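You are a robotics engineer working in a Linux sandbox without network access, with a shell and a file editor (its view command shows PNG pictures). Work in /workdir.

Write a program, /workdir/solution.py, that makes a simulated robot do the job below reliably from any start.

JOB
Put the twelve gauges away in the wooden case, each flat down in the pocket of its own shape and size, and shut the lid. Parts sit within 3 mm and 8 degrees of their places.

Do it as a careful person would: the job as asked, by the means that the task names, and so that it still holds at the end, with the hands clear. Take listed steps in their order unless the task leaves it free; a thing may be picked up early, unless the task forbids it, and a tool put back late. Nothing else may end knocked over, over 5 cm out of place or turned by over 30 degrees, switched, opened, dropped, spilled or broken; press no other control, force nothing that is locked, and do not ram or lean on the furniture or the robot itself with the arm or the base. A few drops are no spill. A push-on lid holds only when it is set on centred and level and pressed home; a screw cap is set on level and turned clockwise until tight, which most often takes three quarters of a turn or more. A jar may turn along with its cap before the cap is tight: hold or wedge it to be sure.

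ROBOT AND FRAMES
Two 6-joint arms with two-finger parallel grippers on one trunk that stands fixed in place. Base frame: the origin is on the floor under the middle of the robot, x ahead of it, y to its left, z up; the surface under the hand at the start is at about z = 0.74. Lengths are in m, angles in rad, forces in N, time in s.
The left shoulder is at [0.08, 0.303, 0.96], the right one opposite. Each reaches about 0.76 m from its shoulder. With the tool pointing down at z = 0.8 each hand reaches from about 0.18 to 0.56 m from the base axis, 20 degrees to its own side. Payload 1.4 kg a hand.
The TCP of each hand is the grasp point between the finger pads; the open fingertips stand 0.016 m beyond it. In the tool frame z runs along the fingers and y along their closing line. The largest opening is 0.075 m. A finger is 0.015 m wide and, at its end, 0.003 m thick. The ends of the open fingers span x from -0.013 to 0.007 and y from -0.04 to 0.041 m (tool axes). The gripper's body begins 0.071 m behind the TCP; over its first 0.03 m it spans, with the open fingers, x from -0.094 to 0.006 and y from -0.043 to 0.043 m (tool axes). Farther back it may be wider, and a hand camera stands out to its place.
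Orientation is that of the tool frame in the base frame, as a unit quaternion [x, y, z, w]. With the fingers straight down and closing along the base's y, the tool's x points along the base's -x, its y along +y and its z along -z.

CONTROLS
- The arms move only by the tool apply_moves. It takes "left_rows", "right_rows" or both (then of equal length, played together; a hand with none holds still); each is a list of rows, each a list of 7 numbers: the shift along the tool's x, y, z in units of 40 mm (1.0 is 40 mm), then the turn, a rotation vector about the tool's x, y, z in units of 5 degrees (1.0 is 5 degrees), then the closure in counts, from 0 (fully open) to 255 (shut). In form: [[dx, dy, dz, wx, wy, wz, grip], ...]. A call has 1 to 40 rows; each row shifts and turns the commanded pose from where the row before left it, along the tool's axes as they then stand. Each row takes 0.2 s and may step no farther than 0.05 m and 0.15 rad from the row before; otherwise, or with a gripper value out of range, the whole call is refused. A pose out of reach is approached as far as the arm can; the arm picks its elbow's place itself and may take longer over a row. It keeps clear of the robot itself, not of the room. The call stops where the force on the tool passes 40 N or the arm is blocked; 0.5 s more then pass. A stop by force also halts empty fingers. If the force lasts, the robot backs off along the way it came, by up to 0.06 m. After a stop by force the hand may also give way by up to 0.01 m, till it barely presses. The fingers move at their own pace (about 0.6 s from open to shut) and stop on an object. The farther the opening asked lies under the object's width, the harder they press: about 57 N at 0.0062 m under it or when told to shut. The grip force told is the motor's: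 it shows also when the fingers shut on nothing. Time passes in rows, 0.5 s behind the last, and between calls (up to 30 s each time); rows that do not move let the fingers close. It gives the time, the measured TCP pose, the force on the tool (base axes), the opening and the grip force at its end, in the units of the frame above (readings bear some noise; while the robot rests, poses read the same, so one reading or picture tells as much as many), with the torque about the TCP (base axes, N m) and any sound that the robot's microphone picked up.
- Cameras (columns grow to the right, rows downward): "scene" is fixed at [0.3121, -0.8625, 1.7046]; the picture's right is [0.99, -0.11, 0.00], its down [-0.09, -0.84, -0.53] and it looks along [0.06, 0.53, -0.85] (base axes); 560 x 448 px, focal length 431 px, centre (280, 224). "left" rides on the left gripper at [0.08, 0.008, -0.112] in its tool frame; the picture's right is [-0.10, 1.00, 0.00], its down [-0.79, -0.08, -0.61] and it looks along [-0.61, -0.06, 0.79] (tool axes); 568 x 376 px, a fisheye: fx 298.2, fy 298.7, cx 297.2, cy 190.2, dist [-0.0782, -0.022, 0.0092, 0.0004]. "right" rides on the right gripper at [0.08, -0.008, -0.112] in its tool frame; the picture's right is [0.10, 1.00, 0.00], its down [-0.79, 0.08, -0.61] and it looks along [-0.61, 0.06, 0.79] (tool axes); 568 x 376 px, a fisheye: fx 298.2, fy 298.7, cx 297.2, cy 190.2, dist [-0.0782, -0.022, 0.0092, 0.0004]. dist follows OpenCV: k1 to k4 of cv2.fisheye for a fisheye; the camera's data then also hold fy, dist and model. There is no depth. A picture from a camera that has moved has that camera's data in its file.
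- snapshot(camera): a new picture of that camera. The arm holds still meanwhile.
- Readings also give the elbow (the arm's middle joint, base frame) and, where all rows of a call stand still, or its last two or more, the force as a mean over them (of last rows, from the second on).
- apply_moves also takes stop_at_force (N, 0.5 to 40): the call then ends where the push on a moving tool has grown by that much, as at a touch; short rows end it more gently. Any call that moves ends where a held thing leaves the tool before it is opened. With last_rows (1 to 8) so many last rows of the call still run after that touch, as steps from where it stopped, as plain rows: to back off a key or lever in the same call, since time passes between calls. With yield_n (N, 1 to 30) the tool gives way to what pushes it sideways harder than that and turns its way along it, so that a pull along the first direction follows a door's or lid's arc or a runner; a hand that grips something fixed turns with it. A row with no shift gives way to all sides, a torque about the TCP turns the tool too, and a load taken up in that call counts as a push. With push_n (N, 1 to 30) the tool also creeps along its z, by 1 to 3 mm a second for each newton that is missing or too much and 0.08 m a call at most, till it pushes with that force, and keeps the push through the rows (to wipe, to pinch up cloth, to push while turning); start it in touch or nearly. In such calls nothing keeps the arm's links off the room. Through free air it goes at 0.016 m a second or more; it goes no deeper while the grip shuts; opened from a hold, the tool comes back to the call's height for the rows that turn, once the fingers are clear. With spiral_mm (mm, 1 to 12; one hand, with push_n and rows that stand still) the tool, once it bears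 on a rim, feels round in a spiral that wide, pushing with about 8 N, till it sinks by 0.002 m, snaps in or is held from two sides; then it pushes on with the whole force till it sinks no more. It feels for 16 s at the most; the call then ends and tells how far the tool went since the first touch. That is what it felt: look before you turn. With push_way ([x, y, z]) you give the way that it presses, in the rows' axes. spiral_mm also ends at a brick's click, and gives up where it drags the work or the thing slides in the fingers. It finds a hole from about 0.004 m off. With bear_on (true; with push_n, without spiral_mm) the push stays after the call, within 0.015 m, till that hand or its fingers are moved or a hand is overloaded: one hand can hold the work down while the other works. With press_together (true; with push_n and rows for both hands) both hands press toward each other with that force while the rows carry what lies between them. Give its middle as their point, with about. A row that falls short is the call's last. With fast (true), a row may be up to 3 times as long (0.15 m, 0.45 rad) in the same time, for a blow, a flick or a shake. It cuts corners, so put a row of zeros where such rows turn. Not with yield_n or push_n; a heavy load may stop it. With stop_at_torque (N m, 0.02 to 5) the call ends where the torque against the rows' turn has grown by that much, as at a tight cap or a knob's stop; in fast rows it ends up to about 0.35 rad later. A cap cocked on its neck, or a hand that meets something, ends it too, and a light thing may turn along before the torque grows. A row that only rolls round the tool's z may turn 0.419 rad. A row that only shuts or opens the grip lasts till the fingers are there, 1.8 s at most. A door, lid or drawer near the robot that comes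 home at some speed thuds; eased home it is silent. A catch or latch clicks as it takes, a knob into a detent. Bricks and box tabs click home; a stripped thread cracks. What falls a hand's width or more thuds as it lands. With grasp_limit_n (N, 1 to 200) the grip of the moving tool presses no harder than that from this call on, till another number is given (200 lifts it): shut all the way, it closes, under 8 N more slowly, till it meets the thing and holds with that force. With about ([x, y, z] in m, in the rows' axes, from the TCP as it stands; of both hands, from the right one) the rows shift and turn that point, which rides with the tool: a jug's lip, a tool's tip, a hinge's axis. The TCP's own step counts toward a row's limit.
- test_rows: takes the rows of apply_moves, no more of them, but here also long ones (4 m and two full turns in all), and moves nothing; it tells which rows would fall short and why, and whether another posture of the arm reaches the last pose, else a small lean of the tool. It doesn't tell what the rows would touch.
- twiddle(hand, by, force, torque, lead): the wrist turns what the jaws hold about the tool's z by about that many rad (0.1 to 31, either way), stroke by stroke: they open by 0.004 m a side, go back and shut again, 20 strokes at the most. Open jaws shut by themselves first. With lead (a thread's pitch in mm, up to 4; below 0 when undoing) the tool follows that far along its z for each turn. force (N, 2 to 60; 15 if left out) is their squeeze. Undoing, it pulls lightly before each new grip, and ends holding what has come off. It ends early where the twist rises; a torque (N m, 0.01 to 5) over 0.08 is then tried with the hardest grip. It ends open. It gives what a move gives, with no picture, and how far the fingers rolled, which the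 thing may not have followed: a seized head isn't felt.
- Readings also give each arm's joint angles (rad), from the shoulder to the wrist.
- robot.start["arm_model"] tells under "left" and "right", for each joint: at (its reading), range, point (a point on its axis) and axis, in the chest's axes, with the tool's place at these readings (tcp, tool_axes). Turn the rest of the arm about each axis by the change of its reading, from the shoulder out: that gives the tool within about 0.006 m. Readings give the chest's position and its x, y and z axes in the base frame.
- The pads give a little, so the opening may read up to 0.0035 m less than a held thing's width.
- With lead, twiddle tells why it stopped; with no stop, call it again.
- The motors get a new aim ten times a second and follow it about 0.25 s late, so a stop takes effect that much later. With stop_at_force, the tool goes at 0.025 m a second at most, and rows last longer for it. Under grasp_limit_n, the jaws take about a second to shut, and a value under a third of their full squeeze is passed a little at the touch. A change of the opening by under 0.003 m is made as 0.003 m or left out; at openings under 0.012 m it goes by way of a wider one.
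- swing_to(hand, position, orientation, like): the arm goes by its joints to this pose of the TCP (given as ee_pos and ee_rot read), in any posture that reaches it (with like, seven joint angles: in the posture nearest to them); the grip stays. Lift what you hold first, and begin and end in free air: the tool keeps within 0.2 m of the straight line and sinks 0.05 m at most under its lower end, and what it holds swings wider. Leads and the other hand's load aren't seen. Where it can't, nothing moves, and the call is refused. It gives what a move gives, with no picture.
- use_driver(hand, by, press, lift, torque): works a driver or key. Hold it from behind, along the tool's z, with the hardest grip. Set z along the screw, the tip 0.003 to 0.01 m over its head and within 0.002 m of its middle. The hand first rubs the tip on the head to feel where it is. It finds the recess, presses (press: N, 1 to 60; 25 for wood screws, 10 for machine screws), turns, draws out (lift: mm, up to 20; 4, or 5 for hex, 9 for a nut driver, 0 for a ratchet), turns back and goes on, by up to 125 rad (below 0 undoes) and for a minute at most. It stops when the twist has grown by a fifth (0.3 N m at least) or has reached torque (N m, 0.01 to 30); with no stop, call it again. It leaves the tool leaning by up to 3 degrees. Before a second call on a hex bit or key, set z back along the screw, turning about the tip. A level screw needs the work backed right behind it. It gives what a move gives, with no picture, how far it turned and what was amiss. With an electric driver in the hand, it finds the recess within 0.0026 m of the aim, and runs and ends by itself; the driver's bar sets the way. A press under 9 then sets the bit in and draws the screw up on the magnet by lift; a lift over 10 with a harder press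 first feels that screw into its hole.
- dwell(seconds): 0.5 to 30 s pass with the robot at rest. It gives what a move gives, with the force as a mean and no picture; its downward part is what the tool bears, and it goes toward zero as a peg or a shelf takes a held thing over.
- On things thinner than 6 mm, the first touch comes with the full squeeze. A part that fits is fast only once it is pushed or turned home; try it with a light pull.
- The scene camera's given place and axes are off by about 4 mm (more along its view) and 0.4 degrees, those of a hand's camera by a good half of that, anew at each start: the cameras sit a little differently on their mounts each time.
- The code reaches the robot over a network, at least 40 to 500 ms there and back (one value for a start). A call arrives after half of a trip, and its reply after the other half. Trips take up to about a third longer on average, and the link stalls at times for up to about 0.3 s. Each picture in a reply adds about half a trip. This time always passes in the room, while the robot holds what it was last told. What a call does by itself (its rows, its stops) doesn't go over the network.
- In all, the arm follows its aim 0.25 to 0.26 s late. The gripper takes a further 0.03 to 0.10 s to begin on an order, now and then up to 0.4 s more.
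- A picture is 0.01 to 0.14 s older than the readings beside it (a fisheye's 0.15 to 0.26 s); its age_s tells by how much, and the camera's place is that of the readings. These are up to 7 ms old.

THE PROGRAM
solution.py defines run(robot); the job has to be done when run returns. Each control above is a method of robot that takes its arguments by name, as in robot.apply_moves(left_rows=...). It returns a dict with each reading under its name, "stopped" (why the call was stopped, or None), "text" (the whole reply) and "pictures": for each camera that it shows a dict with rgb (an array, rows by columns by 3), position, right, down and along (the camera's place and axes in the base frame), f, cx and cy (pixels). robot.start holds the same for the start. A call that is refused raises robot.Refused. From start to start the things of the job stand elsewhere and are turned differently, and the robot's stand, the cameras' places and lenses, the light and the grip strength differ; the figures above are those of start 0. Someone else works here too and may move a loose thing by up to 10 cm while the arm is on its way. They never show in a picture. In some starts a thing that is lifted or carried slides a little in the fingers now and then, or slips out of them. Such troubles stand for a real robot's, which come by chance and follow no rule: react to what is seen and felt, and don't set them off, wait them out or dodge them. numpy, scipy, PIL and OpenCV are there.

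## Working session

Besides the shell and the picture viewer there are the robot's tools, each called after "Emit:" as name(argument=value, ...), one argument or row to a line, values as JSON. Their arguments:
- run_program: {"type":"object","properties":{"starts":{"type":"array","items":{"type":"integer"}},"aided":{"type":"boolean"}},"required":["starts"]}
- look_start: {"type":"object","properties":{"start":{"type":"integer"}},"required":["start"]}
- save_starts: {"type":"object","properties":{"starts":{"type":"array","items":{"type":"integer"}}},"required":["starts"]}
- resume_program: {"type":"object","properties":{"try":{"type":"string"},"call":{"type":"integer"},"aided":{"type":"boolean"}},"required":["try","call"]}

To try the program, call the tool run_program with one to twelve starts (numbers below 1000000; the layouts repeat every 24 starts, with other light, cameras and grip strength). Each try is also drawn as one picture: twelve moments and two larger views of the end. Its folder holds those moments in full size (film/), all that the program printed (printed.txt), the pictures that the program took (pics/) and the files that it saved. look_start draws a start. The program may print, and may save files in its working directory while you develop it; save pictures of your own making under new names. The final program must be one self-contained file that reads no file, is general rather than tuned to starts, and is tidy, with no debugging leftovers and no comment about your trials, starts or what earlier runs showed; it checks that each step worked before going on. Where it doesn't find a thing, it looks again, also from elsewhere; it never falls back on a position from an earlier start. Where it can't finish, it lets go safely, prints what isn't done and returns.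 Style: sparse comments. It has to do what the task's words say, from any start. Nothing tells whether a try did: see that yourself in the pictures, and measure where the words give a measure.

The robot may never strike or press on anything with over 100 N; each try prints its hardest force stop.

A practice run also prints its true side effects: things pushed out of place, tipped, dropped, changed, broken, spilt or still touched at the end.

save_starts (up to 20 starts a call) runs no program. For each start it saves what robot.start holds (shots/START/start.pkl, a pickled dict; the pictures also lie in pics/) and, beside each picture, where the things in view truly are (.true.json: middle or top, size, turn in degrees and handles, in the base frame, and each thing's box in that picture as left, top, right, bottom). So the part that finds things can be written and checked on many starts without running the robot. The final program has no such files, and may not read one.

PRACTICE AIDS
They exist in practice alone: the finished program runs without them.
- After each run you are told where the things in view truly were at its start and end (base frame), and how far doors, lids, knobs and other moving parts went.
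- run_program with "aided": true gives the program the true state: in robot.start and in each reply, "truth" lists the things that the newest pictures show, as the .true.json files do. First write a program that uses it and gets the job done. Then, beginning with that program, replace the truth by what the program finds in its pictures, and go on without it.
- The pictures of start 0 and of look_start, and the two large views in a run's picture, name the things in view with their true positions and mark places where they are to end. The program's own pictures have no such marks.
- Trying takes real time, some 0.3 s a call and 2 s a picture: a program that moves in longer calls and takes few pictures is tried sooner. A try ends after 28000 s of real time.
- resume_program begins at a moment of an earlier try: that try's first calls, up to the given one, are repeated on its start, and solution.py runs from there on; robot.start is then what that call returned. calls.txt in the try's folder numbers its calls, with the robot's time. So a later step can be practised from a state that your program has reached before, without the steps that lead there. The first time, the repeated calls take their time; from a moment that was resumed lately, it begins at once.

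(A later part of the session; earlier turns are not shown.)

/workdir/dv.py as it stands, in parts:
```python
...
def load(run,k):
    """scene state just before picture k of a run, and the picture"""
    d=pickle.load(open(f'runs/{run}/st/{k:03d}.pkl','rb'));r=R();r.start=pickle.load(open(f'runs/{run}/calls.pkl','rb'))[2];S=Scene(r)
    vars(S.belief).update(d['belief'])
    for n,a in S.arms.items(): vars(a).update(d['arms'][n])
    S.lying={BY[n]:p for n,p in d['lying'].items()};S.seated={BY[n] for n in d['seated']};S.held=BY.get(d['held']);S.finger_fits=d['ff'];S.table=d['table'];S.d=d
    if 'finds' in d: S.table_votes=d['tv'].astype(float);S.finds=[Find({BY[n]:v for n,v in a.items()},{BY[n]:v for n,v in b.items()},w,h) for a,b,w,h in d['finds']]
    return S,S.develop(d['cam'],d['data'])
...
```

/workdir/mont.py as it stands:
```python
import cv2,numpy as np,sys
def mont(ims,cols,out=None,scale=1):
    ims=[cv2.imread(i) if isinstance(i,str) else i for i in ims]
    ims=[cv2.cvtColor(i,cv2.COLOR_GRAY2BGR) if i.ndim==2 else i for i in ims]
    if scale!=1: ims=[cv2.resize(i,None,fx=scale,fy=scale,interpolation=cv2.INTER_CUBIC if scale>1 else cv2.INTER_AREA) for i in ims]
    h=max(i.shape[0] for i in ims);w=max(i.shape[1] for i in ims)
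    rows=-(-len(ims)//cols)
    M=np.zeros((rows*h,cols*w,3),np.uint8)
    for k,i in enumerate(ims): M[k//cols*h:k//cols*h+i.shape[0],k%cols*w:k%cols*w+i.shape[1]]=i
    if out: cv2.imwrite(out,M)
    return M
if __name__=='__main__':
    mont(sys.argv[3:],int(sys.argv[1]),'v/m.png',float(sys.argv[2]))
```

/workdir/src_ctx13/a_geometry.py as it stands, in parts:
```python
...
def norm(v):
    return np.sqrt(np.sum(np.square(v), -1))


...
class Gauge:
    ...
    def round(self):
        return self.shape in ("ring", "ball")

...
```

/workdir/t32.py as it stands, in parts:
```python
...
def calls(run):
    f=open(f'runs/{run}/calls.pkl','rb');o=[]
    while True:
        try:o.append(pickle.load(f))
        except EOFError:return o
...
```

Emit:
run_program(
  starts=[324,325,326,327,328,329,330,331,332,333,334,335],
)

```text
start 324: the program ran to its end; ended at 1056 s after 478 calls; force stops 0; side effects: none; picture: runs/032_start324/film.png
truly, at the start (base frame, m): gauge case middle [0.479, -0.057, 0.756], turned -71.0 degrees; long gauge block middle [0.337, 0.359, 0.752], turned -161.0 degrees; medium gauge block middle [0.396, -0.377, 0.752], turned -135.0 degrees; short gauge block middle [0.497, 0.425, 0.752], turned -81.0 degrees; vee block middle [0.375, -0.462, 0.754], turned 153.0 degrees; large ring gauge middle [0.594, -0.337, 0.752], turned -133.0 degrees; medium ring gauge middle [0.26, 0.29, 0.752], turned 97.0 degrees; small ring gauge middle [0.303, -0.309, 0.752], turned -54.0 degrees; hexagon gauge middle [0.401, 0.272, 0.752], turned 41.0 degrees; angle gauge middle [0.287, -0.169, 0.752], turned 99.0 degrees; large master sphere middle [0.638, 0.25, 0.761], turned -143.0 degrees; medium master sphere middle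 [0.665, 0.394, 0.757], turned -163.0 degrees; small master sphere middle [0.423, 0.417, 0.754], turned -127.0 degrees; sphere rest middle [0.53, 0.266, 0.746], turned -90.0 degrees; gauge case lid middle [0.641, -0.001, 0.863], turned to 112.0 degrees (shut 0.0, open 112.0)
truly, at the end (base frame, m): gauge case middle [0.46, -0.053, 0.756], turned -78.0 degrees; long gauge block middle [0.371, 0.039, 0.772], turned 102.0 degrees; medium gauge block middle [0.389, -0.046, 0.772], turned -78.0 degrees; short gauge block middle [0.403, -0.112, 0.772], turned 102.0 degrees; vee block middle [0.422, -0.18, 0.774], turned -78.0 degrees; large ring gauge middle [0.433, 0.056, 0.772], turned -90.0 degrees; medium ring gauge middle [0.45, -0.029, 0.772], turned -41.0 degrees; small ring gauge middle [0.465, -0.099, 0.772], turned 82.0 degrees; hexagon gauge middle [0.485, -0.166, 0.772], turned -138.0 degrees; angle gauge middle [0.55, -0.153, 0.772], turned -78.0 degrees; large master sphere middle [0.504, 0.07, 0.78], turned 100.0 degrees; medium master sphere middle [0.519, -0.003, 0.778], turned 30.0 degrees; small master sphere middle [0.536, -0.075, 0.776], turned -165.0 degrees; sphere rest middle [0.53, 0.266, 0.746], turned -90.0 degrees; gauge case lid middle [0.46, -0.053, 0.798], turned to -0.0 degrees (shut 0.0, open 112.0)
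truly, parts that move: gauge case lid turns from 0 (shut) to 112 (open) degrees: 112 at the start, 0 to 112 on the way, -0 at the end
Trying again: the small ring gauge is not where it was
Trying again: stopped in row 9 (left hand): the held thing left the tool; the commanded pose is now the measured one
All twelve gauges are in their pockets and the lid is shut.

start 325: the program ran to its end; ended at 1736 s after 679 calls; force stops 0; side effects: none; picture: runs/032_start325/film.png
truly, at the start (base frame, m): gauge case middle [0.427, 0.014, 0.756], turned -88.0 degrees; long gauge block middle [0.321, 0.366, 0.752], turned 24.0 degrees; medium gauge block middle [0.602, -0.141, 0.752], turned 162.0 degrees; short gauge block middle [0.362, 0.25, 0.752], turned -127.0 degrees; vee block middle [0.481, -0.291, 0.754], turned 176.0 degrees; large ring gauge middle [0.689, -0.173, 0.752], turned -140.0 degrees; medium ring gauge middle [0.643, 0.277, 0.752], turned 83.0 degrees; small ring gauge middle [0.372, -0.403, 0.752], turned 164.0 degrees; hexagon gauge middle [0.466, 0.334, 0.752], turned -161.0 degrees; angle gauge middle [0.55, -0.337, 0.752], turned -27.0 degrees; large master sphere middle [0.458, 0.261, 0.761], turned 179.0 degrees; medium master sphere middle [0.29, 0.289, 0.757], turned -84.0 degrees; small master sphere middle [0.334, 0.441, 0.754], turned 138.0 degrees; sphere rest middle [0.53, 0.316, 0.746], turned -90.0 degrees; gauge case lid middle [0.598, 0.018, 0.863], turned to 112.0 degrees (shut 0.0, open 112.0)
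truly, at the end (base frame, m): gauge case middle [0.427, 0.014, 0.756], turned -88.0 degrees; long gauge block middle [0.357, 0.12, 0.772], turned -89.0 degrees; medium gauge block middle [0.359, 0.034, 0.772], turned -88.0 degrees; short gauge block middle [0.36, -0.033, 0.772], turned -88.0 degrees; vee block middle [0.366, -0.104, 0.774], turned -89.0 degrees; large ring gauge middle [0.419, 0.126, 0.772], turned -123.0 degrees; medium ring gauge middle [0.422, 0.04, 0.772], turned -155.0 degrees; small ring gauge middle [0.423, -0.033, 0.772], turned -74.0 degrees; hexagon gauge middle [0.431, -0.102, 0.772], turned -149.0 degrees; angle gauge middle [0.497, -0.1, 0.772], turned -89.0 degrees; large master sphere middle [0.491, 0.128, 0.78], turned 75.0 degrees; medium master sphere middle [0.494, 0.051, 0.778], turned 158.0 degrees; small master sphere middle [0.497, -0.02, 0.776], turned -40.0 degrees; sphere rest middle [0.527, 0.314, 0.746], turned -89.0 degrees
truly, parts that move: gauge case lid turns from 0 (shut) to 112 (open) degrees: 112 at the start, -0 to 112 on the way, -0 at the end
Trying again: the medium gauge block is not to be seen
Trying again: the grip on the medium gauge block is not its width
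Trying again: the vee block is not where it was
Trying again: the medium gauge block is not to be seen
Trying again: stopped in row 8 (right hand): the held thing left the tool; the commanded pose is now the measured one
All twelve gauges are in their pockets and the lid is shut.

start 326: the program ran to its end; ended at 1472 s after 679 calls; force stops 0; side effects: none; picture: runs/032_start326/film.png
truly, at the start (base frame, m): gauge case middle [0.485, -0.11, 0.756], turned -171.0 degrees; long gauge block middle [0.302, 0.36, 0.752], turned 29.0 degrees; medium gauge block middle [0.295, -0.298, 0.752], turned -143.0 degrees; short gauge block middle [0.173, 0.191, 0.752], turned -158.0 degrees; vee block middle [0.205, -0.249, 0.754], turned 162.0 degrees; large ring gauge middle [0.249, -0.463, 0.752], turned 81.0 degrees; medium ring gauge middle [0.341, 0.276, 0.752], turned 177.0 degrees; small ring gauge middle [0.3, -0.378, 0.752], turned -28.0 degrees; hexagon gauge middle [0.246, 0.277, 0.752], turned 44.0 degrees; angle gauge middle [0.372, -0.29, 0.752], turned 34.0 degrees; large master sphere middle [0.44, 0.402, 0.761], turned 91.0 degrees; medium master sphere middle [0.23, 0.116, 0.757], turned -77.0 degrees; small master sphere middle [0.49, 0.096, 0.754], turned 82.0 degrees; gauge case lid middle [0.512, -0.279, 0.863], turned to 112.0 degrees (shut 0.0, open 112.0); sphere rest middle [0.43, 0.266, 0.746], turned -90.0 degrees
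truly, at the end (base frame, m): gauge case middle [0.498, -0.11, 0.756], turned -173.0 degrees; long gauge block middle [0.597, -0.028, 0.772], turned -173.0 degrees; medium gauge block middle [0.51, -0.039, 0.772], turned -173.0 degrees; short gauge block middle [0.444, -0.048, 0.772], turned -173.0 degrees; vee block middle [0.374, -0.061, 0.774], turned -173.0 degrees; large ring gauge middle [0.609, -0.09, 0.772], turned -149.0 degrees; medium ring gauge middle [0.523, -0.101, 0.772], turned -25.0 degrees; small ring gauge middle [0.452, -0.11, 0.772], turned -50.0 degrees; hexagon gauge middle [0.383, -0.124, 0.772], turned -53.0 degrees; angle gauge middle [0.391, -0.19, 0.772], turned -173.0 degrees; large master sphere middle [0.617, -0.162, 0.78], turned -26.0 degrees; medium master sphere middle [0.541, -0.173, 0.778], turned -26.0 degrees; small master sphere middle [0.471, -0.181, 0.776], turned 110.0 degrees; sphere rest middle [0.43, 0.266, 0.746], turned -90.0 degrees; gauge case lid middle [0.498, -0.109, 0.798], turned to -0.0 degrees (shut 0.0, open 112.0)
truly, parts that move: gauge case lid turns from 0 (shut) to 112 (open) degrees: 112 at the start, -0 to 112 on the way, -0 at the end
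Trying again: the short gauge block is turned another way
All twelve gauges are in their pockets and the lid is shut.

start 327: the program ran to its end; ended at 1161 s after 530 calls; force stops 0; side effects: none; picture: runs/032_start327/film.png
truly, at the start (base frame, m): gauge case middle [0.54, -0.149, 0.756], turned -76.0 degrees; long gauge block middle [0.341, 0.07, 0.752], turned 133.0 degrees; medium gauge block middle [0.558, -0.44, 0.752], turned 180.0 degrees; short gauge block middle [0.499, 0.255, 0.752], turned -19.0 degrees; vee block middle [0.334, -0.105, 0.754], turned 23.0 degrees; large ring gauge middle [0.337, -0.511, 0.752], turned 161.0 degrees; medium ring gauge middle [0.336, -0.022, 0.752], turned 21.0 degrees; small ring gauge middle [0.53, -0.56, 0.752], turned -108.0 degrees; hexagon gauge middle [0.354, 0.181, 0.752], turned -66.0 degrees; angle gauge middle [0.349, -0.257, 0.752], turned -150.0 degrees; large master sphere middle [0.64, 0.297, 0.761], turned 75.0 degrees; medium master sphere middle [0.737, 0.174, 0.757], turned 121.0 degrees; small master sphere middle [0.479, 0.081, 0.754], turned -96.0 degrees; gauge case lid middle [0.706, -0.109, 0.863], turned to 112.0 degrees (shut 0.0, open 112.0); display unit middle [0.467, 0.712, 0.762], turned -94.0 degrees; test ball middle [0.541, 0.712, 0.764], turned -90.0 degrees
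truly, at the end (base frame, m): gauge case middle [0.566, -0.162, 0.756], turned -88.0 degrees; long gauge block middle [0.493, -0.057, 0.772], turned -88.0 degrees; medium gauge block middle [0.497, -0.143, 0.772], turned 93.0 degrees; short gauge block middle [0.5, -0.211, 0.772], turned -88.0 degrees; vee block middle [0.507, -0.282, 0.774], turned 92.0 degrees; large ring gauge middle [0.556, -0.05, 0.772], turned 133.0 degrees; medium ring gauge middle [0.56, -0.136, 0.772], turned 98.0 degrees; small ring gauge middle [0.563, -0.209, 0.772], turned 135.0 degrees; hexagon gauge middle [0.571, -0.278, 0.772], turned -148.0 degrees; angle gauge middle [0.637, -0.276, 0.772], turned -87.0 degrees; large master sphere middle [0.63, -0.046, 0.78], turned 42.0 degrees; medium master sphere middle [0.631, -0.124, 0.778], turned 54.0 degrees; small master sphere middle [0.637, -0.196, 0.776], turned -122.0 degrees; gauge case lid middle [0.565, -0.162, 0.798], turned to -0.0 degrees (shut 0.0, open 112.0)
truly, parts that move: gauge case lid turns from 0 (shut) to 112 (open) degrees: 112 at the start, -0 to 112 on the way, -0 at the end
Trying again: the angle gauge is not where it was
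All twelve gauges are in their pockets and the lid is shut.

start 328: the program ran to its end; ended at 1338 s after 518 calls; force stops 0; side effects: none; picture: runs/032_start328/film.png
truly, at the start (base frame, m): gauge case middle [0.465, -0.148, 0.756], turned -92.0 degrees; long gauge block middle [0.416, 0.057, 0.752], turned -168.0 degrees; medium gauge block middle [0.362, -0.448, 0.752], turned -26.0 degrees; short gauge block middle [0.332, 0.102, 0.752], turned -113.0 degrees; vee block middle [0.548, -0.57, 0.754], turned 105.0 degrees; large ring gauge middle [0.639, -0.328, 0.752], turned 20.0 degrees; medium ring gauge middle [0.37, 0.286, 0.752], turned -67.0 degrees; small ring gauge middle [0.441, -0.439, 0.752], turned -173.0 degrees; hexagon gauge middle [0.513, 0.126, 0.752], turned -71.0 degrees; angle gauge middle [0.391, -0.605, 0.752], turned 2.0 degrees; large master sphere middle [0.674, 0.23, 0.761], turned -143.0 degrees; medium master sphere middle [0.426, 0.142, 0.757], turned 92.0 degrees; small master sphere middle [0.47, 0.269, 0.754], turned -133.0 degrees; display unit middle [0.467, 0.712, 0.762], turned -94.0 degrees
truly, at the end (base frame, m): gauge case middle [0.451, -0.147, 0.756], turned -92.0 degrees; long gauge block middle [0.387, -0.037, 0.772], turned 88.0 degrees; medium gauge block middle [0.383, -0.123, 0.772], turned 88.0 degrees; short gauge block middle [0.382, -0.189, 0.772], turned -92.0 degrees; vee block middle [0.384, -0.261, 0.774], turned 88.0 degrees; large ring gauge middle [0.45, -0.034, 0.772], turned 48.0 degrees; medium ring gauge middle [0.447, -0.121, 0.772], turned -114.0 degrees; small ring gauge middle [0.445, -0.193, 0.772], turned -69.0 degrees; hexagon gauge middle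 [0.448, -0.263, 0.772], turned -92.0 degrees; angle gauge middle [0.513, -0.264, 0.772], turned -92.0 degrees; large master sphere middle [0.522, -0.037, 0.78], turned -161.0 degrees; medium master sphere middle [0.519, -0.113, 0.778], turned 175.0 degrees; small master sphere middle [0.519, -0.186, 0.776], turned -170.0 degrees; gauge case lid middle [0.45, -0.147, 0.798], turned to -0.0 degrees (shut 0.0, open 112.0)
truly, parts that move: gauge case lid turns from 0 (shut) to 112 (open) degrees: 112 at the start, -0 to 112 on the way, -0 at the end
Trying again: the medium gauge block is not where it was
All twelve gauges are in their pockets and the lid is shut.

start 329: the program ran to its end; ended at 991 s after 441 calls; force stops 0; side effects: none; picture: runs/032_start329/film.png
truly, at the start (base frame, m): gauge case middle [0.524, -0.091, 0.756], turned -167.0 degrees; long gauge block middle [0.631, 0.341, 0.752], turned 93.0 degrees; medium gauge block middle [0.611, -0.346, 0.752], turned 82.0 degrees; short gauge block middle [0.474, 0.319, 0.752], turned -7.0 degrees; vee block middle [0.328, -0.296, 0.754], turned 115.0 degrees; large ring gauge middle [0.441, -0.374, 0.752], turned -62.0 degrees; medium ring gauge middle [0.408, 0.135, 0.752], turned -167.0 degrees; small ring gauge middle [0.453, -0.456, 0.752], turned -77.0 degrees; hexagon gauge middle [0.323, 0.169, 0.752], turned -163.0 degrees; angle gauge middle [0.332, -0.528, 0.752], turned 136.0 degrees; large master sphere middle [0.372, 0.311, 0.761], turned 168.0 degrees; medium master sphere middle [0.491, 0.131, 0.757], turned -130.0 degrees; small master sphere middle [0.653, 0.186, 0.754], turned -123.0 degrees; gauge case lid middle [0.563, -0.258, 0.863],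 turned to 112.0 degrees (shut 0.0, open 112.0); sphere rest middle [0.58, 0.216, 0.746], turned -90.0 degrees
truly, at the end (base frame, m): gauge case middle [0.524, -0.091, 0.756], turned -167.0 degrees; long gauge block middle [0.614, 0.0, 0.772], turned 13.0 degrees; medium gauge block middle [0.529, -0.02, 0.772], turned -167.0 degrees; short gauge block middle [0.464, -0.035, 0.772], turned 13.0 degrees; vee block middle [0.395, -0.055, 0.774], turned 13.0 degrees; large ring gauge middle [0.632, -0.06, 0.772], turned -108.0 degrees; medium ring gauge middle [0.547, -0.08, 0.772], turned 161.0 degrees; small ring gauge middle [0.478, -0.097, 0.772], turned 87.0 degrees; hexagon gauge middle [0.41, -0.118, 0.772], turned 13.0 degrees; angle gauge middle [0.425, -0.182, 0.772], turned -167.0 degrees; large master sphere middle [0.648, -0.131, 0.78], turned 94.0 degrees; medium master sphere middle [0.573, -0.15, 0.778], turned -35.0 degrees; small master sphere middle [0.504, -0.165, 0.776], turned -168.0 degrees; gauge case lid middle [0.524, -0.09, 0.798], turned to -0.0 degrees (shut 0.0, open 112.0)
truly, parts that move: gauge case lid turns from 0 (shut) to 112 (open) degrees: 112 at the start, -0 to 112 on the way, -0 at the end
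All twelve gauges are in their pockets and the lid is shut.

start 330: the program ran to its end; ended at 1146 s after 472 calls; force stops 0; side effects: none; picture: runs/032_start330/film.png
truly, at the start (base frame, m): gauge case middle [0.465, 0.061, 0.756], turned -81.0 degrees; long gauge block middle [0.456, 0.343, 0.752], turned -3.0 degrees; medium gauge block middle [0.486, -0.279, 0.752], turned -13.0 degrees; short gauge block middle [0.35, 0.528, 0.752], turned 73.0 degrees; vee block middle [0.398, -0.214, 0.754], turned -127.0 degrees; large ring gauge middle [0.598, -0.205, 0.752], turned 21.0 degrees; medium ring gauge middle [0.341, 0.433, 0.752], turned 156.0 degrees; small ring gauge middle [0.508, -0.202, 0.752], turned -102.0 degrees; hexagon gauge middle [0.542, 0.5, 0.752], turned 75.0 degrees; angle gauge middle [0.358, -0.366, 0.752], turned 111.0 degrees; large master sphere middle [0.365, 0.292, 0.761], turned 105.0 degrees; medium master sphere middle [0.504, 0.351, 0.757], turned -51.0 degrees; small master sphere middle [0.409, 0.498, 0.754], turned -64.0 degrees; sphere rest middle [0.565, 0.344, 0.746], turned -103.0 degrees
truly, at the end (base frame, m): gauge case middle [0.465, 0.061, 0.756], turned -81.0 degrees; long gauge block middle [0.38, 0.157, 0.772], turned -80.0 degrees; medium gauge block middle [0.394, 0.071, 0.772], turned 99.0 degrees; short gauge block middle [0.404, 0.006, 0.772], turned 99.0 degrees; vee block middle [0.42, -0.065, 0.774], turned -80.0 degrees; large ring gauge middle [0.442, 0.171, 0.772], turned 15.0 degrees; medium ring gauge middle [0.456, 0.086, 0.772], turned 29.0 degrees; small ring gauge middle [0.467, 0.014, 0.772], turned -123.0 degrees; hexagon gauge middle [0.484, -0.054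, 0.772], turned -21.0 degrees; angle gauge middle [0.549, -0.042, 0.772], turned -81.0 degrees; large master sphere middle [0.515, 0.183, 0.78], turned 10.0 degrees; medium master sphere middle [0.525, 0.108, 0.778], turned 150.0 degrees; small master sphere middle [0.539, 0.036, 0.776], turned 126.0 degrees; sphere rest middle [0.565, 0.344, 0.746], turned -103.0 degrees; gauge case lid middle [0.464, 0.061, 0.798], turned to -0.0 degrees (shut 0.0, open 112.0)
truly, parts that move: gauge case lid turns from 0 (shut) to 112 (open) degrees: 112 at the start, -0 to 112 on the way, -0 at the end
Trying again: stopped in row 8 (left hand): the held thing left the tool; the commanded pose is now the measured one
Trying again: stopped in row 6 (left hand): the held thing left the tool; the commanded pose is now the measured one
Trying again: stopped in row 7 (right hand): the held thing left the tool; the commanded pose is now the measured one
All twelve gauges are in their pockets and the lid is shut.

start 331: the program ran to its end; ended at 1254 s after 544 calls; force stops 0; side effects: none; picture: runs/032_start331/film.png
truly, at the start (base frame, m): gauge case middle [0.638, -0.336, 0.756], turned 96.0 degrees; long gauge block middle [0.335, 0.094, 0.752], turned -91.0 degrees; medium gauge block middle [0.532, -0.611, 0.752], turned 103.0 degrees; short gauge block middle [0.397, 0.056, 0.752], turned -38.0 degrees; vee block middle [0.363, -0.26, 0.754], turned 36.0 degrees; large ring gauge middle [0.455, -0.461, 0.752], turned -83.0 degrees; medium ring gauge middle [0.46, -0.051, 0.752], turned -77.0 degrees; small ring gauge middle [0.369, -0.694, 0.752], turned -89.0 degrees; hexagon gauge middle [0.352, -0.13, 0.752], turned -128.0 degrees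; angle gauge middle [0.393, -0.587, 0.752], turned -142.0 degrees; large master sphere middle [0.533, 0.143, 0.761], turned 13.0 degrees; medium master sphere middle [0.713, 0.049, 0.757], turned 134.0 degrees; small master sphere middle [0.436, 0.145, 0.754], turned -115.0 degrees; gauge case lid middle [0.468, -0.353, 0.863], turned to 112.0 degrees (shut 0.0, open 112.0); display unit middle [0.467, 0.562, 0.762], turned -94.0 degrees; test ball middle [0.541, 0.562, 0.764], turned -90.0 degrees
truly, at the end (base frame, m): gauge case middle [0.638, -0.336, 0.756], turned 96.0 degrees; long gauge block middle [0.717, -0.436, 0.772], turned -85.0 degrees; medium gauge block middle [0.708, -0.35, 0.772], turned 95.0 degrees; short gauge block middle [0.701, -0.284, 0.772], turned -85.0 degrees; vee block middle [0.69, -0.214, 0.774], turned 96.0 degrees; large ring gauge middle [0.653, -0.446, 0.772], turned -4.0 degrees; medium ring gauge middle [0.645, -0.361, 0.772], turned -130.0 degrees; small ring gauge middle [0.639, -0.289, 0.772], turned -54.0 degrees; hexagon gauge middle [0.627, -0.22, 0.772], turned 96.0 degrees; large master sphere middle [0.58, -0.453, 0.78], turned 54.0 degrees; medium master sphere middle [0.575, -0.378, 0.778], turned 151.0 degrees; display unit middle [0.467, 0.562, 0.762], turned -94.0 degrees; test ball middle [0.541, 0.562, 0.764], turned -90.0 degrees; rubber ring middle [0.541, 0.562, 0.744], turned 180.0 degrees; gauge case lid middle [0.638, -0.336, 0.798], turned to -0.0 degrees (shut 0.0, open 112.0)
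truly, parts that move: gauge case lid turns from 0 (shut) to 112 (open) degrees: 112 at the start, -0 to 112 on the way, -0 at the end
Trying again: the hexagon gauge is turned another way
All twelve gauges are in their pockets and the lid is shut.

start 332: the program ran to its end; ended at 1144 s after 543 calls; force stops 0; side effects: none; picture: runs/032_start332/film.png
truly, at the start (base frame, m): gauge case middle [0.429, -0.08, 0.756], turned -100.0 degrees; long gauge block middle [0.618, 0.189, 0.752], turned -42.0 degrees; medium gauge block middle [0.452, -0.436, 0.752], turned -176.0 degrees; short gauge block middle [0.294, 0.167, 0.752], turned -109.0 degrees; vee block middle [0.39, -0.318, 0.754], turned -57.0 degrees; large ring gauge middle [0.431, -0.571, 0.752], turned -24.0 degrees; medium ring gauge middle [0.286, 0.247, 0.752], turned 111.0 degrees; small ring gauge middle [0.632, -0.24, 0.752], turned -65.0 degrees; hexagon gauge middle [0.359, 0.22, 0.752], turned 167.0 degrees; angle gauge middle [0.257, -0.098, 0.752], turned 83.0 degrees; large master sphere middle [0.521, 0.222, 0.773], turned -93.0 degrees; medium master sphere middle [0.618, 0.34, 0.757], turned -151.0 degrees; small master sphere middle [0.464, 0.356, 0.754], turned 6.0 degrees; gauge case lid middle [0.598, -0.11, 0.863], turned to 112.0 degrees (shut 0.0, open 112.0); sphere rest middle [0.541, 0.219, 0.746], turned -89.0 degrees
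truly, at the end (base frame, m): gauge case middle [0.429, -0.08, 0.756], turned -100.0 degrees; long gauge block middle [0.381, 0.038, 0.772], turned -100.0 degrees; medium gauge block middle [0.366, -0.046, 0.772], turned -100.0 degrees; short gauge block middle [0.354, -0.112, 0.772], turned -100.0 degrees; vee block middle [0.346, -0.183, 0.774], turned 80.0 degrees; large ring gauge middle [0.444, 0.031, 0.772], turned -111.0 degrees; medium ring gauge middle [0.428, -0.054, 0.772], turned -21.0 degrees; small ring gauge middle [0.416, -0.124, 0.772], turned -48.0 degrees; hexagon gauge middle [0.408, -0.194, 0.772], turned 140.0 degrees; angle gauge middle [0.474, -0.205, 0.772], turned -100.0 degrees; large master sphere middle [0.516, 0.019, 0.78], turned 136.0 degrees; medium master sphere middle [0.502, -0.055, 0.778], turned 61.0 degrees; small master sphere middle [0.49, -0.127, 0.776], turned -73.0 degrees; gauge case lid middle [0.429, -0.08, 0.798], turned to -0.0 degrees (shut 0.0, open 112.0); sphere rest middle [0.541, 0.219, 0.746], turned -89.0 degrees
truly, parts that move: gauge case lid turns from 0 (shut) to 112 (open) degrees: 112 at the start, -0 to 112 on the way, -0 at the end
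Trying again: stopped in row 12 (right hand): the held thing left the tool; the commanded pose is now the measured one
Trying again: the large master sphere is not to be seen
All twelve gauges are in their pockets and the lid is shut.

start 333: the program ran to its end; ended at 1271 s after 607 calls; force stops 0; side effects: none; picture: runs/032_start333/film.png
truly, at the start (base frame, m): gauge case middle [0.634, -0.007, 0.756], turned 175.0 degrees; long gauge block middle [0.393, 0.223, 0.752], turned 4.0 degrees; medium gauge block middle [0.53, -0.173, 0.752], turned 145.0 degrees; short gauge block middle [0.393, 0.291, 0.752], turned 15.0 degrees; vee block middle [0.456, -0.346, 0.754], turned -52.0 degrees; large ring gauge middle [0.605, -0.339, 0.752], turned -177.0 degrees; medium ring gauge middle [0.547, 0.431, 0.752], turned -99.0 degrees; small ring gauge middle [0.329, -0.271, 0.752], turned -161.0 degrees; hexagon gauge middle [0.337, 0.362, 0.752], turned -177.0 degrees; angle gauge middle [0.332, -0.154, 0.752], turned -23.0 degrees; large master sphere middle [0.48, 0.315, 0.761], turned 97.0 degrees; medium master sphere middle [0.473, 0.392, 0.757], turned -25.0 degrees; small master sphere middle [0.334, 0.155, 0.754], turned -37.0 degrees; gauge case lid middle [0.618, -0.177, 0.863], turned to 112.0 degrees (shut 0.0, open 112.0); sphere rest middle [0.58, 0.266, 0.746], turned -90.0 degrees
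truly, at the end (base frame, m): gauge case middle [0.611, 0.0, 0.756], turned 177.0 degrees; long gauge block middle [0.722, 0.062, 0.772], turned -3.0 degrees; medium gauge block middle [0.636, 0.067, 0.772], turned 177.0 degrees; short gauge block middle [0.57, 0.07, 0.772], turned -3.0 degrees; vee block middle [0.498, 0.07, 0.774], turned 177.0 degrees; large ring gauge middle [0.723, 0.0, 0.772], turned -149.0 degrees; medium ring gauge middle [0.637, 0.004, 0.772], turned -162.0 degrees; small ring gauge middle [0.566, 0.008, 0.772], turned 166.0 degrees; hexagon gauge middle [0.496, 0.005, 0.772], turned -4.0 degrees; angle gauge middle [0.493, -0.06, 0.772], turned 177.0 degrees; large master sphere middle [0.72, -0.075, 0.78], turned 45.0 degrees; medium master sphere middle [0.645, -0.071, 0.778], turned -111.0 degrees; small master sphere middle [0.572, -0.065, 0.776], turned 156.0 degrees
truly, parts that move: gauge case lid turns from 0 (shut) to 112 (open) degrees: 112 at the start, -0 to 112 on the way, -0 at the end
All twelve gauges are in their pockets and the lid is shut.

start 334: the program ran to its end; ended at 1371 s after 621 calls; force stops 0; side effects: none; picture: runs/032_start334/film.png
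truly, at the start (base frame, m): gauge case middle [0.419, -0.117, 0.756], turned -90.0 degrees; long gauge block middle [0.246, 0.057, 0.752], turned -23.0 degrees; medium gauge block middle [0.619, -0.219, 0.752], turned 92.0 degrees; short gauge block middle [0.652, -0.019, 0.752], turned 93.0 degrees; vee block middle [0.31, -0.454, 0.754], turned 73.0 degrees; large ring gauge middle [0.251, -0.339, 0.752], turned 137.0 degrees; medium ring gauge middle [0.229, 0.209, 0.752], turned -107.0 degrees; small ring gauge middle [0.27, -0.526, 0.752], turned -34.0 degrees; hexagon gauge middle [0.338, 0.345, 0.752], turned -96.0 degrees; angle gauge middle [0.252, -0.244, 0.752], turned -132.0 degrees; large master sphere middle [0.316, 0.254, 0.761], turned 150.0 degrees; medium master sphere middle [0.353, 0.168, 0.757], turned -112.0 degrees; small master sphere middle [0.401, 0.237, 0.754], turned -114.0 degrees; sphere rest middle [0.48, 0.216, 0.746], turned -90.0 degrees; gauge case lid middle [0.59, -0.117, 0.863], turned to 112.0 degrees (shut 0.0, open 112.0)
truly, at the end (base frame, m): gauge case middle [0.401, -0.105, 0.756], turned -83.0 degrees; long gauge block middle [0.32, -0.006, 0.772], turned -82.0 degrees; medium gauge block middle [0.33, -0.091, 0.772], turned 97.0 degrees; short gauge block middle [0.339, -0.158, 0.772], turned -83.0 degrees; vee block middle [0.351, -0.228, 0.774], turned 97.0 degrees; large ring gauge middle [0.382, 0.007, 0.772], turned -96.0 degrees; medium ring gauge middle [0.392, -0.08, 0.772], turned 141.0 degrees; small ring gauge middle [0.402, -0.151, 0.772], turned 78.0 degrees; hexagon gauge middle [0.415, -0.22, 0.772], turned -24.0 degrees; angle gauge middle [0.48, -0.212, 0.772], turned -83.0 degrees; large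 master sphere middle [0.455, 0.015, 0.78], turned 52.0 degrees; medium master sphere middle [0.463, -0.06, 0.778], turned 119.0 degrees; small master sphere middle [0.473, -0.131, 0.776], turned -55.0 degrees; gauge case lid middle [0.4, -0.105, 0.798], turned to -0.0 degrees (shut 0.0, open 112.0); sphere rest middle [0.48, 0.216, 0.746], turned -90.0 degrees
truly, parts that move: gauge case lid turns from 0 (shut) to 112 (open) degrees: 112 at the start, -0 to 112 on the way, -0 at the end
All twelve gauges are in their pockets and the lid is shut.

start 335: the program ran to its end; ended at 1084 s after 499 calls; force stops 0; side effects: none; picture: runs/032_start335/film.png
truly, at the start (base frame, m): gauge case middle [0.455, -0.088, 0.756], turned -89.0 degrees; long gauge block middle [0.627, 0.39, 0.752], turned 13.0 degrees; medium gauge block middle [0.737, -0.168, 0.752], turned 10.0 degrees; short gauge block middle [0.334, 0.168, 0.752], turned 44.0 degrees; vee block middle [0.46, -0.393, 0.754], turned 77.0 degrees; large ring gauge middle [0.625, -0.41, 0.752], turned 137.0 degrees; medium ring gauge middle [0.434, 0.277, 0.752], turned 117.0 degrees; small ring gauge middle [0.407, -0.545, 0.752], turned 49.0 degrees; hexagon gauge middle [0.391, 0.406, 0.752], turned -152.0 degrees; angle gauge middle [0.356, -0.4, 0.752], turned 69.0 degrees; large master sphere middle [0.532, 0.195, 0.773], turned 154.0 degrees; medium master sphere middle [0.719, 0.113, 0.757], turned 117.0 degrees; small master sphere middle [0.553, 0.369, 0.754], turned 140.0 degrees; sphere rest middle [0.541, 0.209, 0.746], turned -106.0 degrees; gauge case lid middle [0.626, -0.085, 0.863], turned to 112.0 degrees (shut 0.0, open 112.0)
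truly, at the end (base frame, m): gauge case middle [0.424, -0.083, 0.756], turned -100.0 degrees; long gauge block middle [0.375, 0.035, 0.772], turned -100.0 degrees; medium gauge block middle [0.36, -0.049, 0.772], turned 80.0 degrees; short gauge block middle [0.35, -0.116, 0.772], turned 80.0 degrees; vee block middle [0.341, -0.187, 0.774], turned -99.0 degrees; large ring gauge middle [0.438, 0.029, 0.772], turned -173.0 degrees; medium ring gauge middle [0.424, -0.057, 0.772], turned -43.0 degrees; small ring gauge middle [0.411, -0.127, 0.772], turned -126.0 degrees; hexagon gauge middle [0.405, -0.197, 0.772], turned 140.0 degrees; angle gauge middle [0.469, -0.208, 0.772], turned -99.0 degrees; large master sphere middle [0.509, 0.017, 0.78], turned 26.0 degrees; medium master sphere middle [0.496, -0.058, 0.778], turned -56.0 degrees; small master sphere middle [0.485, -0.129, 0.776], turned 5.0 degrees; gauge case lid middle [0.423, -0.083, 0.798], turned to -0.0 degrees (shut 0.0, open 112.0); sphere rest middle [0.541, 0.209, 0.746], turned -106.0 degrees
truly, parts that move: gauge case lid turns from 0 (shut) to 112 (open) degrees: 112 at the start, -0 to 112 on the way, -0 at the end
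Trying again: out of reach
All twelve gauges are in their pockets and the lid is shut.
```

```bash
cd /workdir; ls runs/032_start331/pics/*.png | tail -9; python3 mont.py 3 1 $(ls runs/032_start331/pics/*.png | tail -9)
```

```text
runs/032_start331/pics/558_right.png
runs/032_start331/pics/567_scene.png
runs/032_start331/pics/569_right.png
runs/032_start331/pics/572_right.png
runs/032_start331/pics/575_right.png
runs/032_start331/pics/578_right.png
runs/032_start331/pics/581_right.png
runs/032_start331/pics/590_scene.png
runs/032_start331/pics/592_right.png
```

View /workdir/v/m.png

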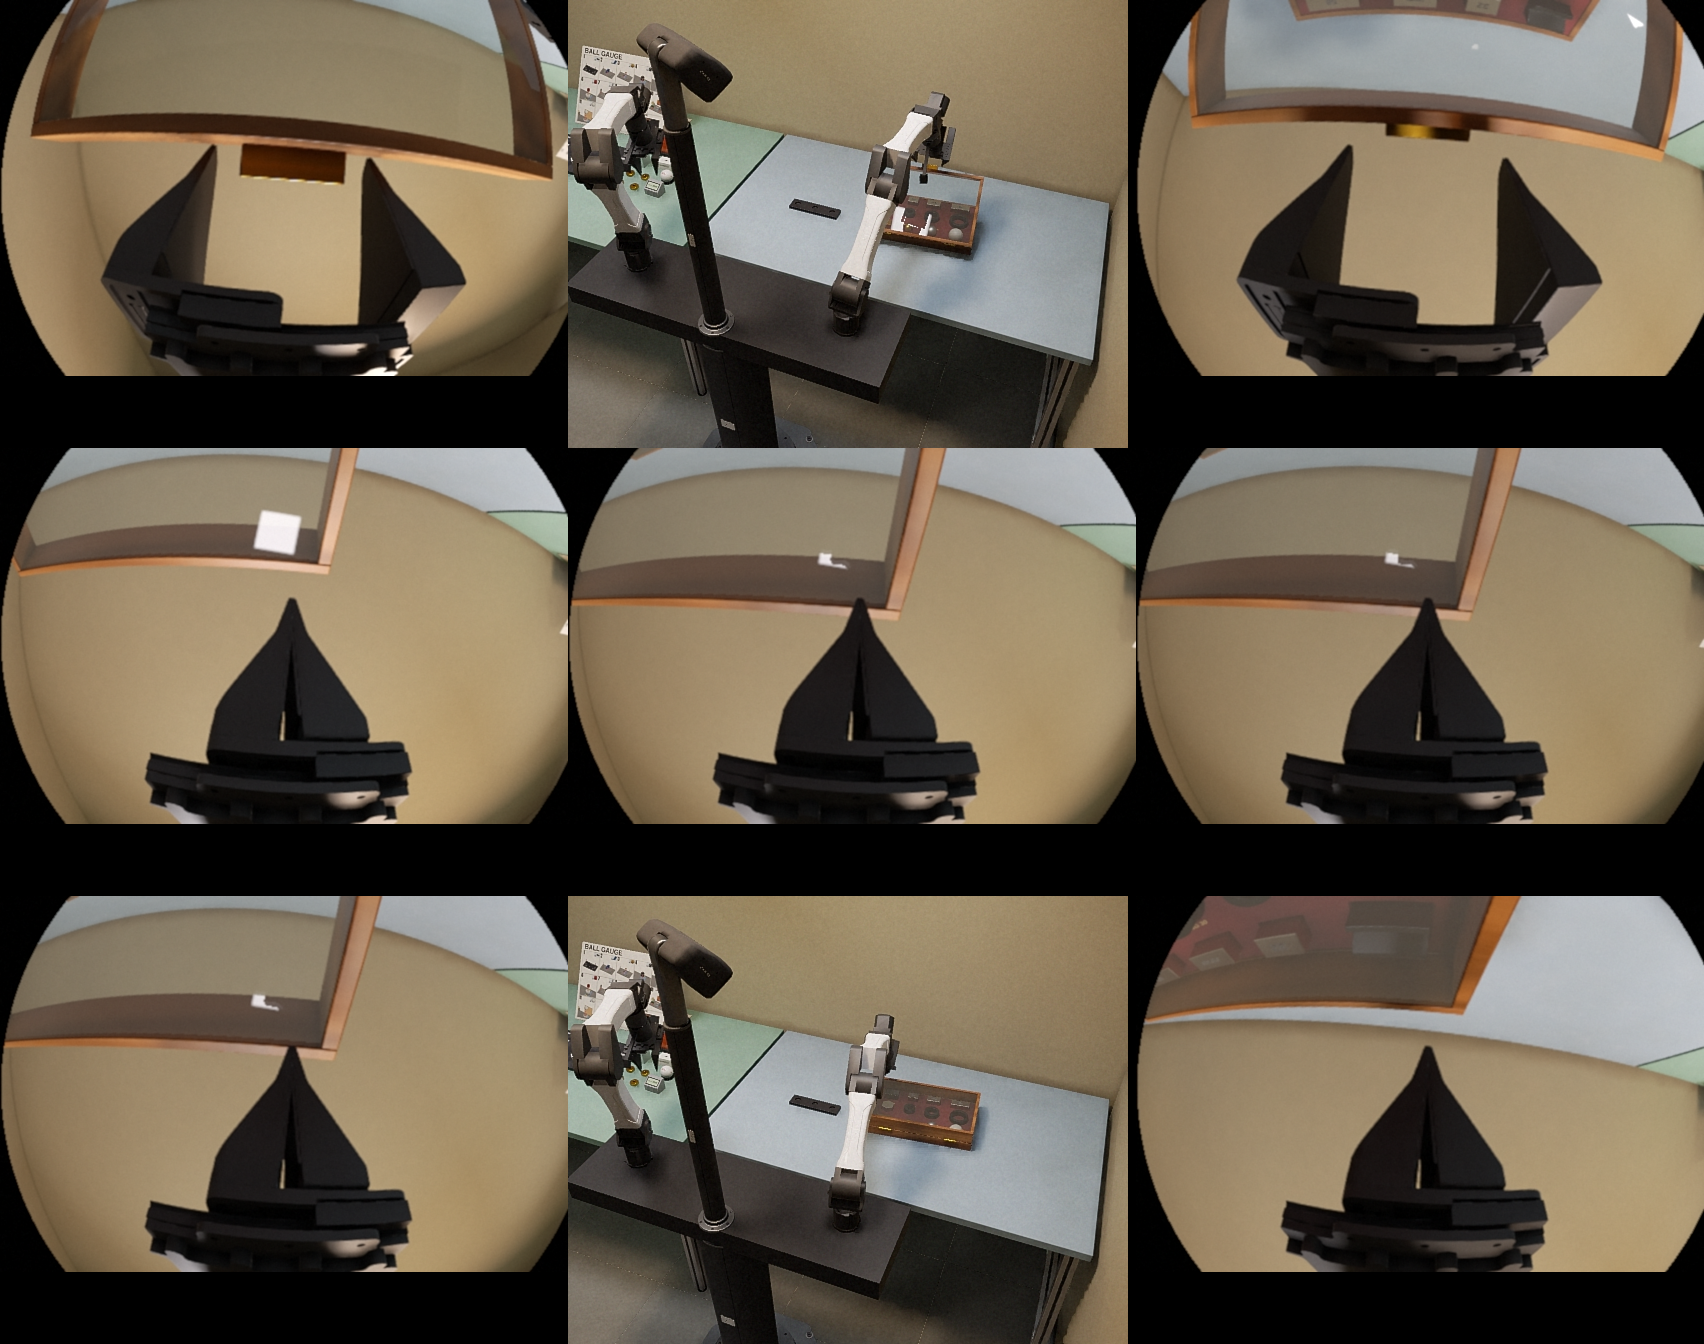

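View /workdir/runs/032_start325/film.png

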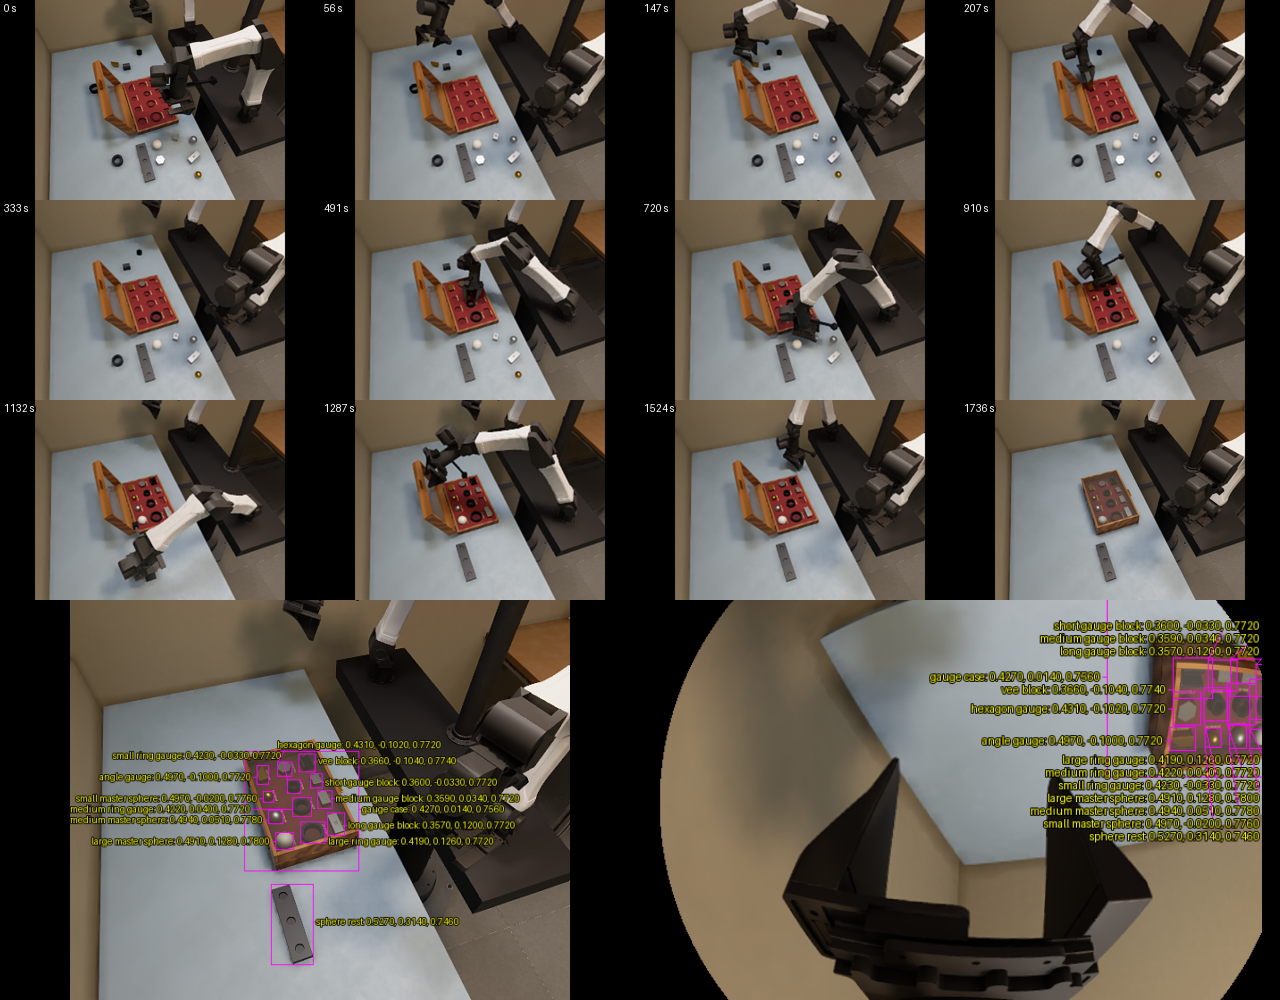

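```bash
cd /workdir && python3 - <<'E'
import glob,json,numpy as np,cv2
from mont import mont
def table(run):
    P=sorted(glob.glob(f'runs/{run}/pics/*.png'))[3:];T=[float(l.split()[1]) for l in open(f'runs/{run}/calls.txt') if 'snapshot' in l];return list(zip(P,T))
ims=[]
for f,t in table('032_start325'):
    d=json.load(open(f[:-3]+'json'))
    if 'scene' in f: continue
    s=1 if 'left' in f else -1;R=np.c_[d['right'],d['down'],d['along']];M=np.array([[-.1*s,1,0],[-0.79,-0.08*s,-0.61],[-0.61,-0.06*s,0.79]]).T
    tcp=np.array(d['position'])-R@M.T@[0.08,0.008*s,-0.112]
    if np.linalg.norm(tcp-[.53,.316,.77])<.13 or 1080<t<1200:
        print(f[-13:],t,tcp.round(3));im=cv2.imread(f);cv2.putText(im,'%d s'%t,(4,30),0,1,(0,255,255),2);ims.append(im)
mont(ims[-16:],4,'v/m.png',.65)
P=[f for f,t in table('032_start331')];mont(P[-18:-9],3,'v/m2.png',.9)
E
```

```text
/132_left.png 277.5 [0.466 0.335 0.812]
/136_left.png 286.7 [0.465 0.336 0.768]
/197_left.png 423.4 [0.644 0.281 0.814]
/200_left.png 431.0 [0.641 0.282 0.767]
/203_left.png 437.1 [0.643 0.282 0.773]
/237_left.png 517.7 [0.532 0.391 0.815]
/241_left.png 525.6 [0.514 0.379 0.853]
/244_left.png 533.2 [0.525 0.404 0.851]
/297_left.png 670.5 [0.525 0.371 0.851]
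/301_left.png 676.8 [0.542 0.372 0.853]
/341_left.png 765.6 [0.538 0.371 0.85 ]
/344_left.png 771.9 [0.523 0.367 0.85 ]
/349_left.png 785.3 [0.526 0.362 0.85 ]
/362_left.png 820.1 [0.534 0.387 0.815]
/365_left.png 827.8 [0.532 0.388 0.774]
/368_left.png 833.4 [0.529 0.386 0.769]
/375_left.png 845.2 [0.543 0.365 0.851]
/378_left.png 853.5 [0.49  0.384 0.842]
/466_left.png 1062.2 [0.458 0.261 0.822]
/469_left.png 1069.6 [0.458 0.262 0.77 ]
/476_left.png 1089.2 [0.489 0.124 0.821]
/479_left.png 1096.4 [0.493 0.128 0.81 ]
/483_left.png 1106.5 [0.492 0.127 0.789]
/488_left.png 1114.9 [0.491 0.128 0.84 ]
/494_left.png 1135.5 [0.539 0.304 0.813]
/498_left.png 1145.9 [0.519 0.306 0.848]
/502_left.png 1154.1 [0.521 0.292 0.849]
/507_left.png 1167.7 [ 0.248 -0.178  1.054]
/510_left.png 1175.7 [0.46  0.175 0.911]
/513_left.png 1181.3 [0.554 0.456 1.048]
/517_left.png 1187.9 [0.676 0.299 1.047]
/520_left.png 1196.5 [ 0.441 -0.178  1.048]
/527_left.png 1214.0 [0.524 0.315 0.85 ]
/551_left.png 1271.2 [0.521 0.307 0.849]
/554_left.png 1275.4 [0.521 0.307 0.849]
/576_left.png 1333.8 [0.497 0.282 0.84 ]
/579_left.png 1343.0 [0.541 0.28  0.848]
```

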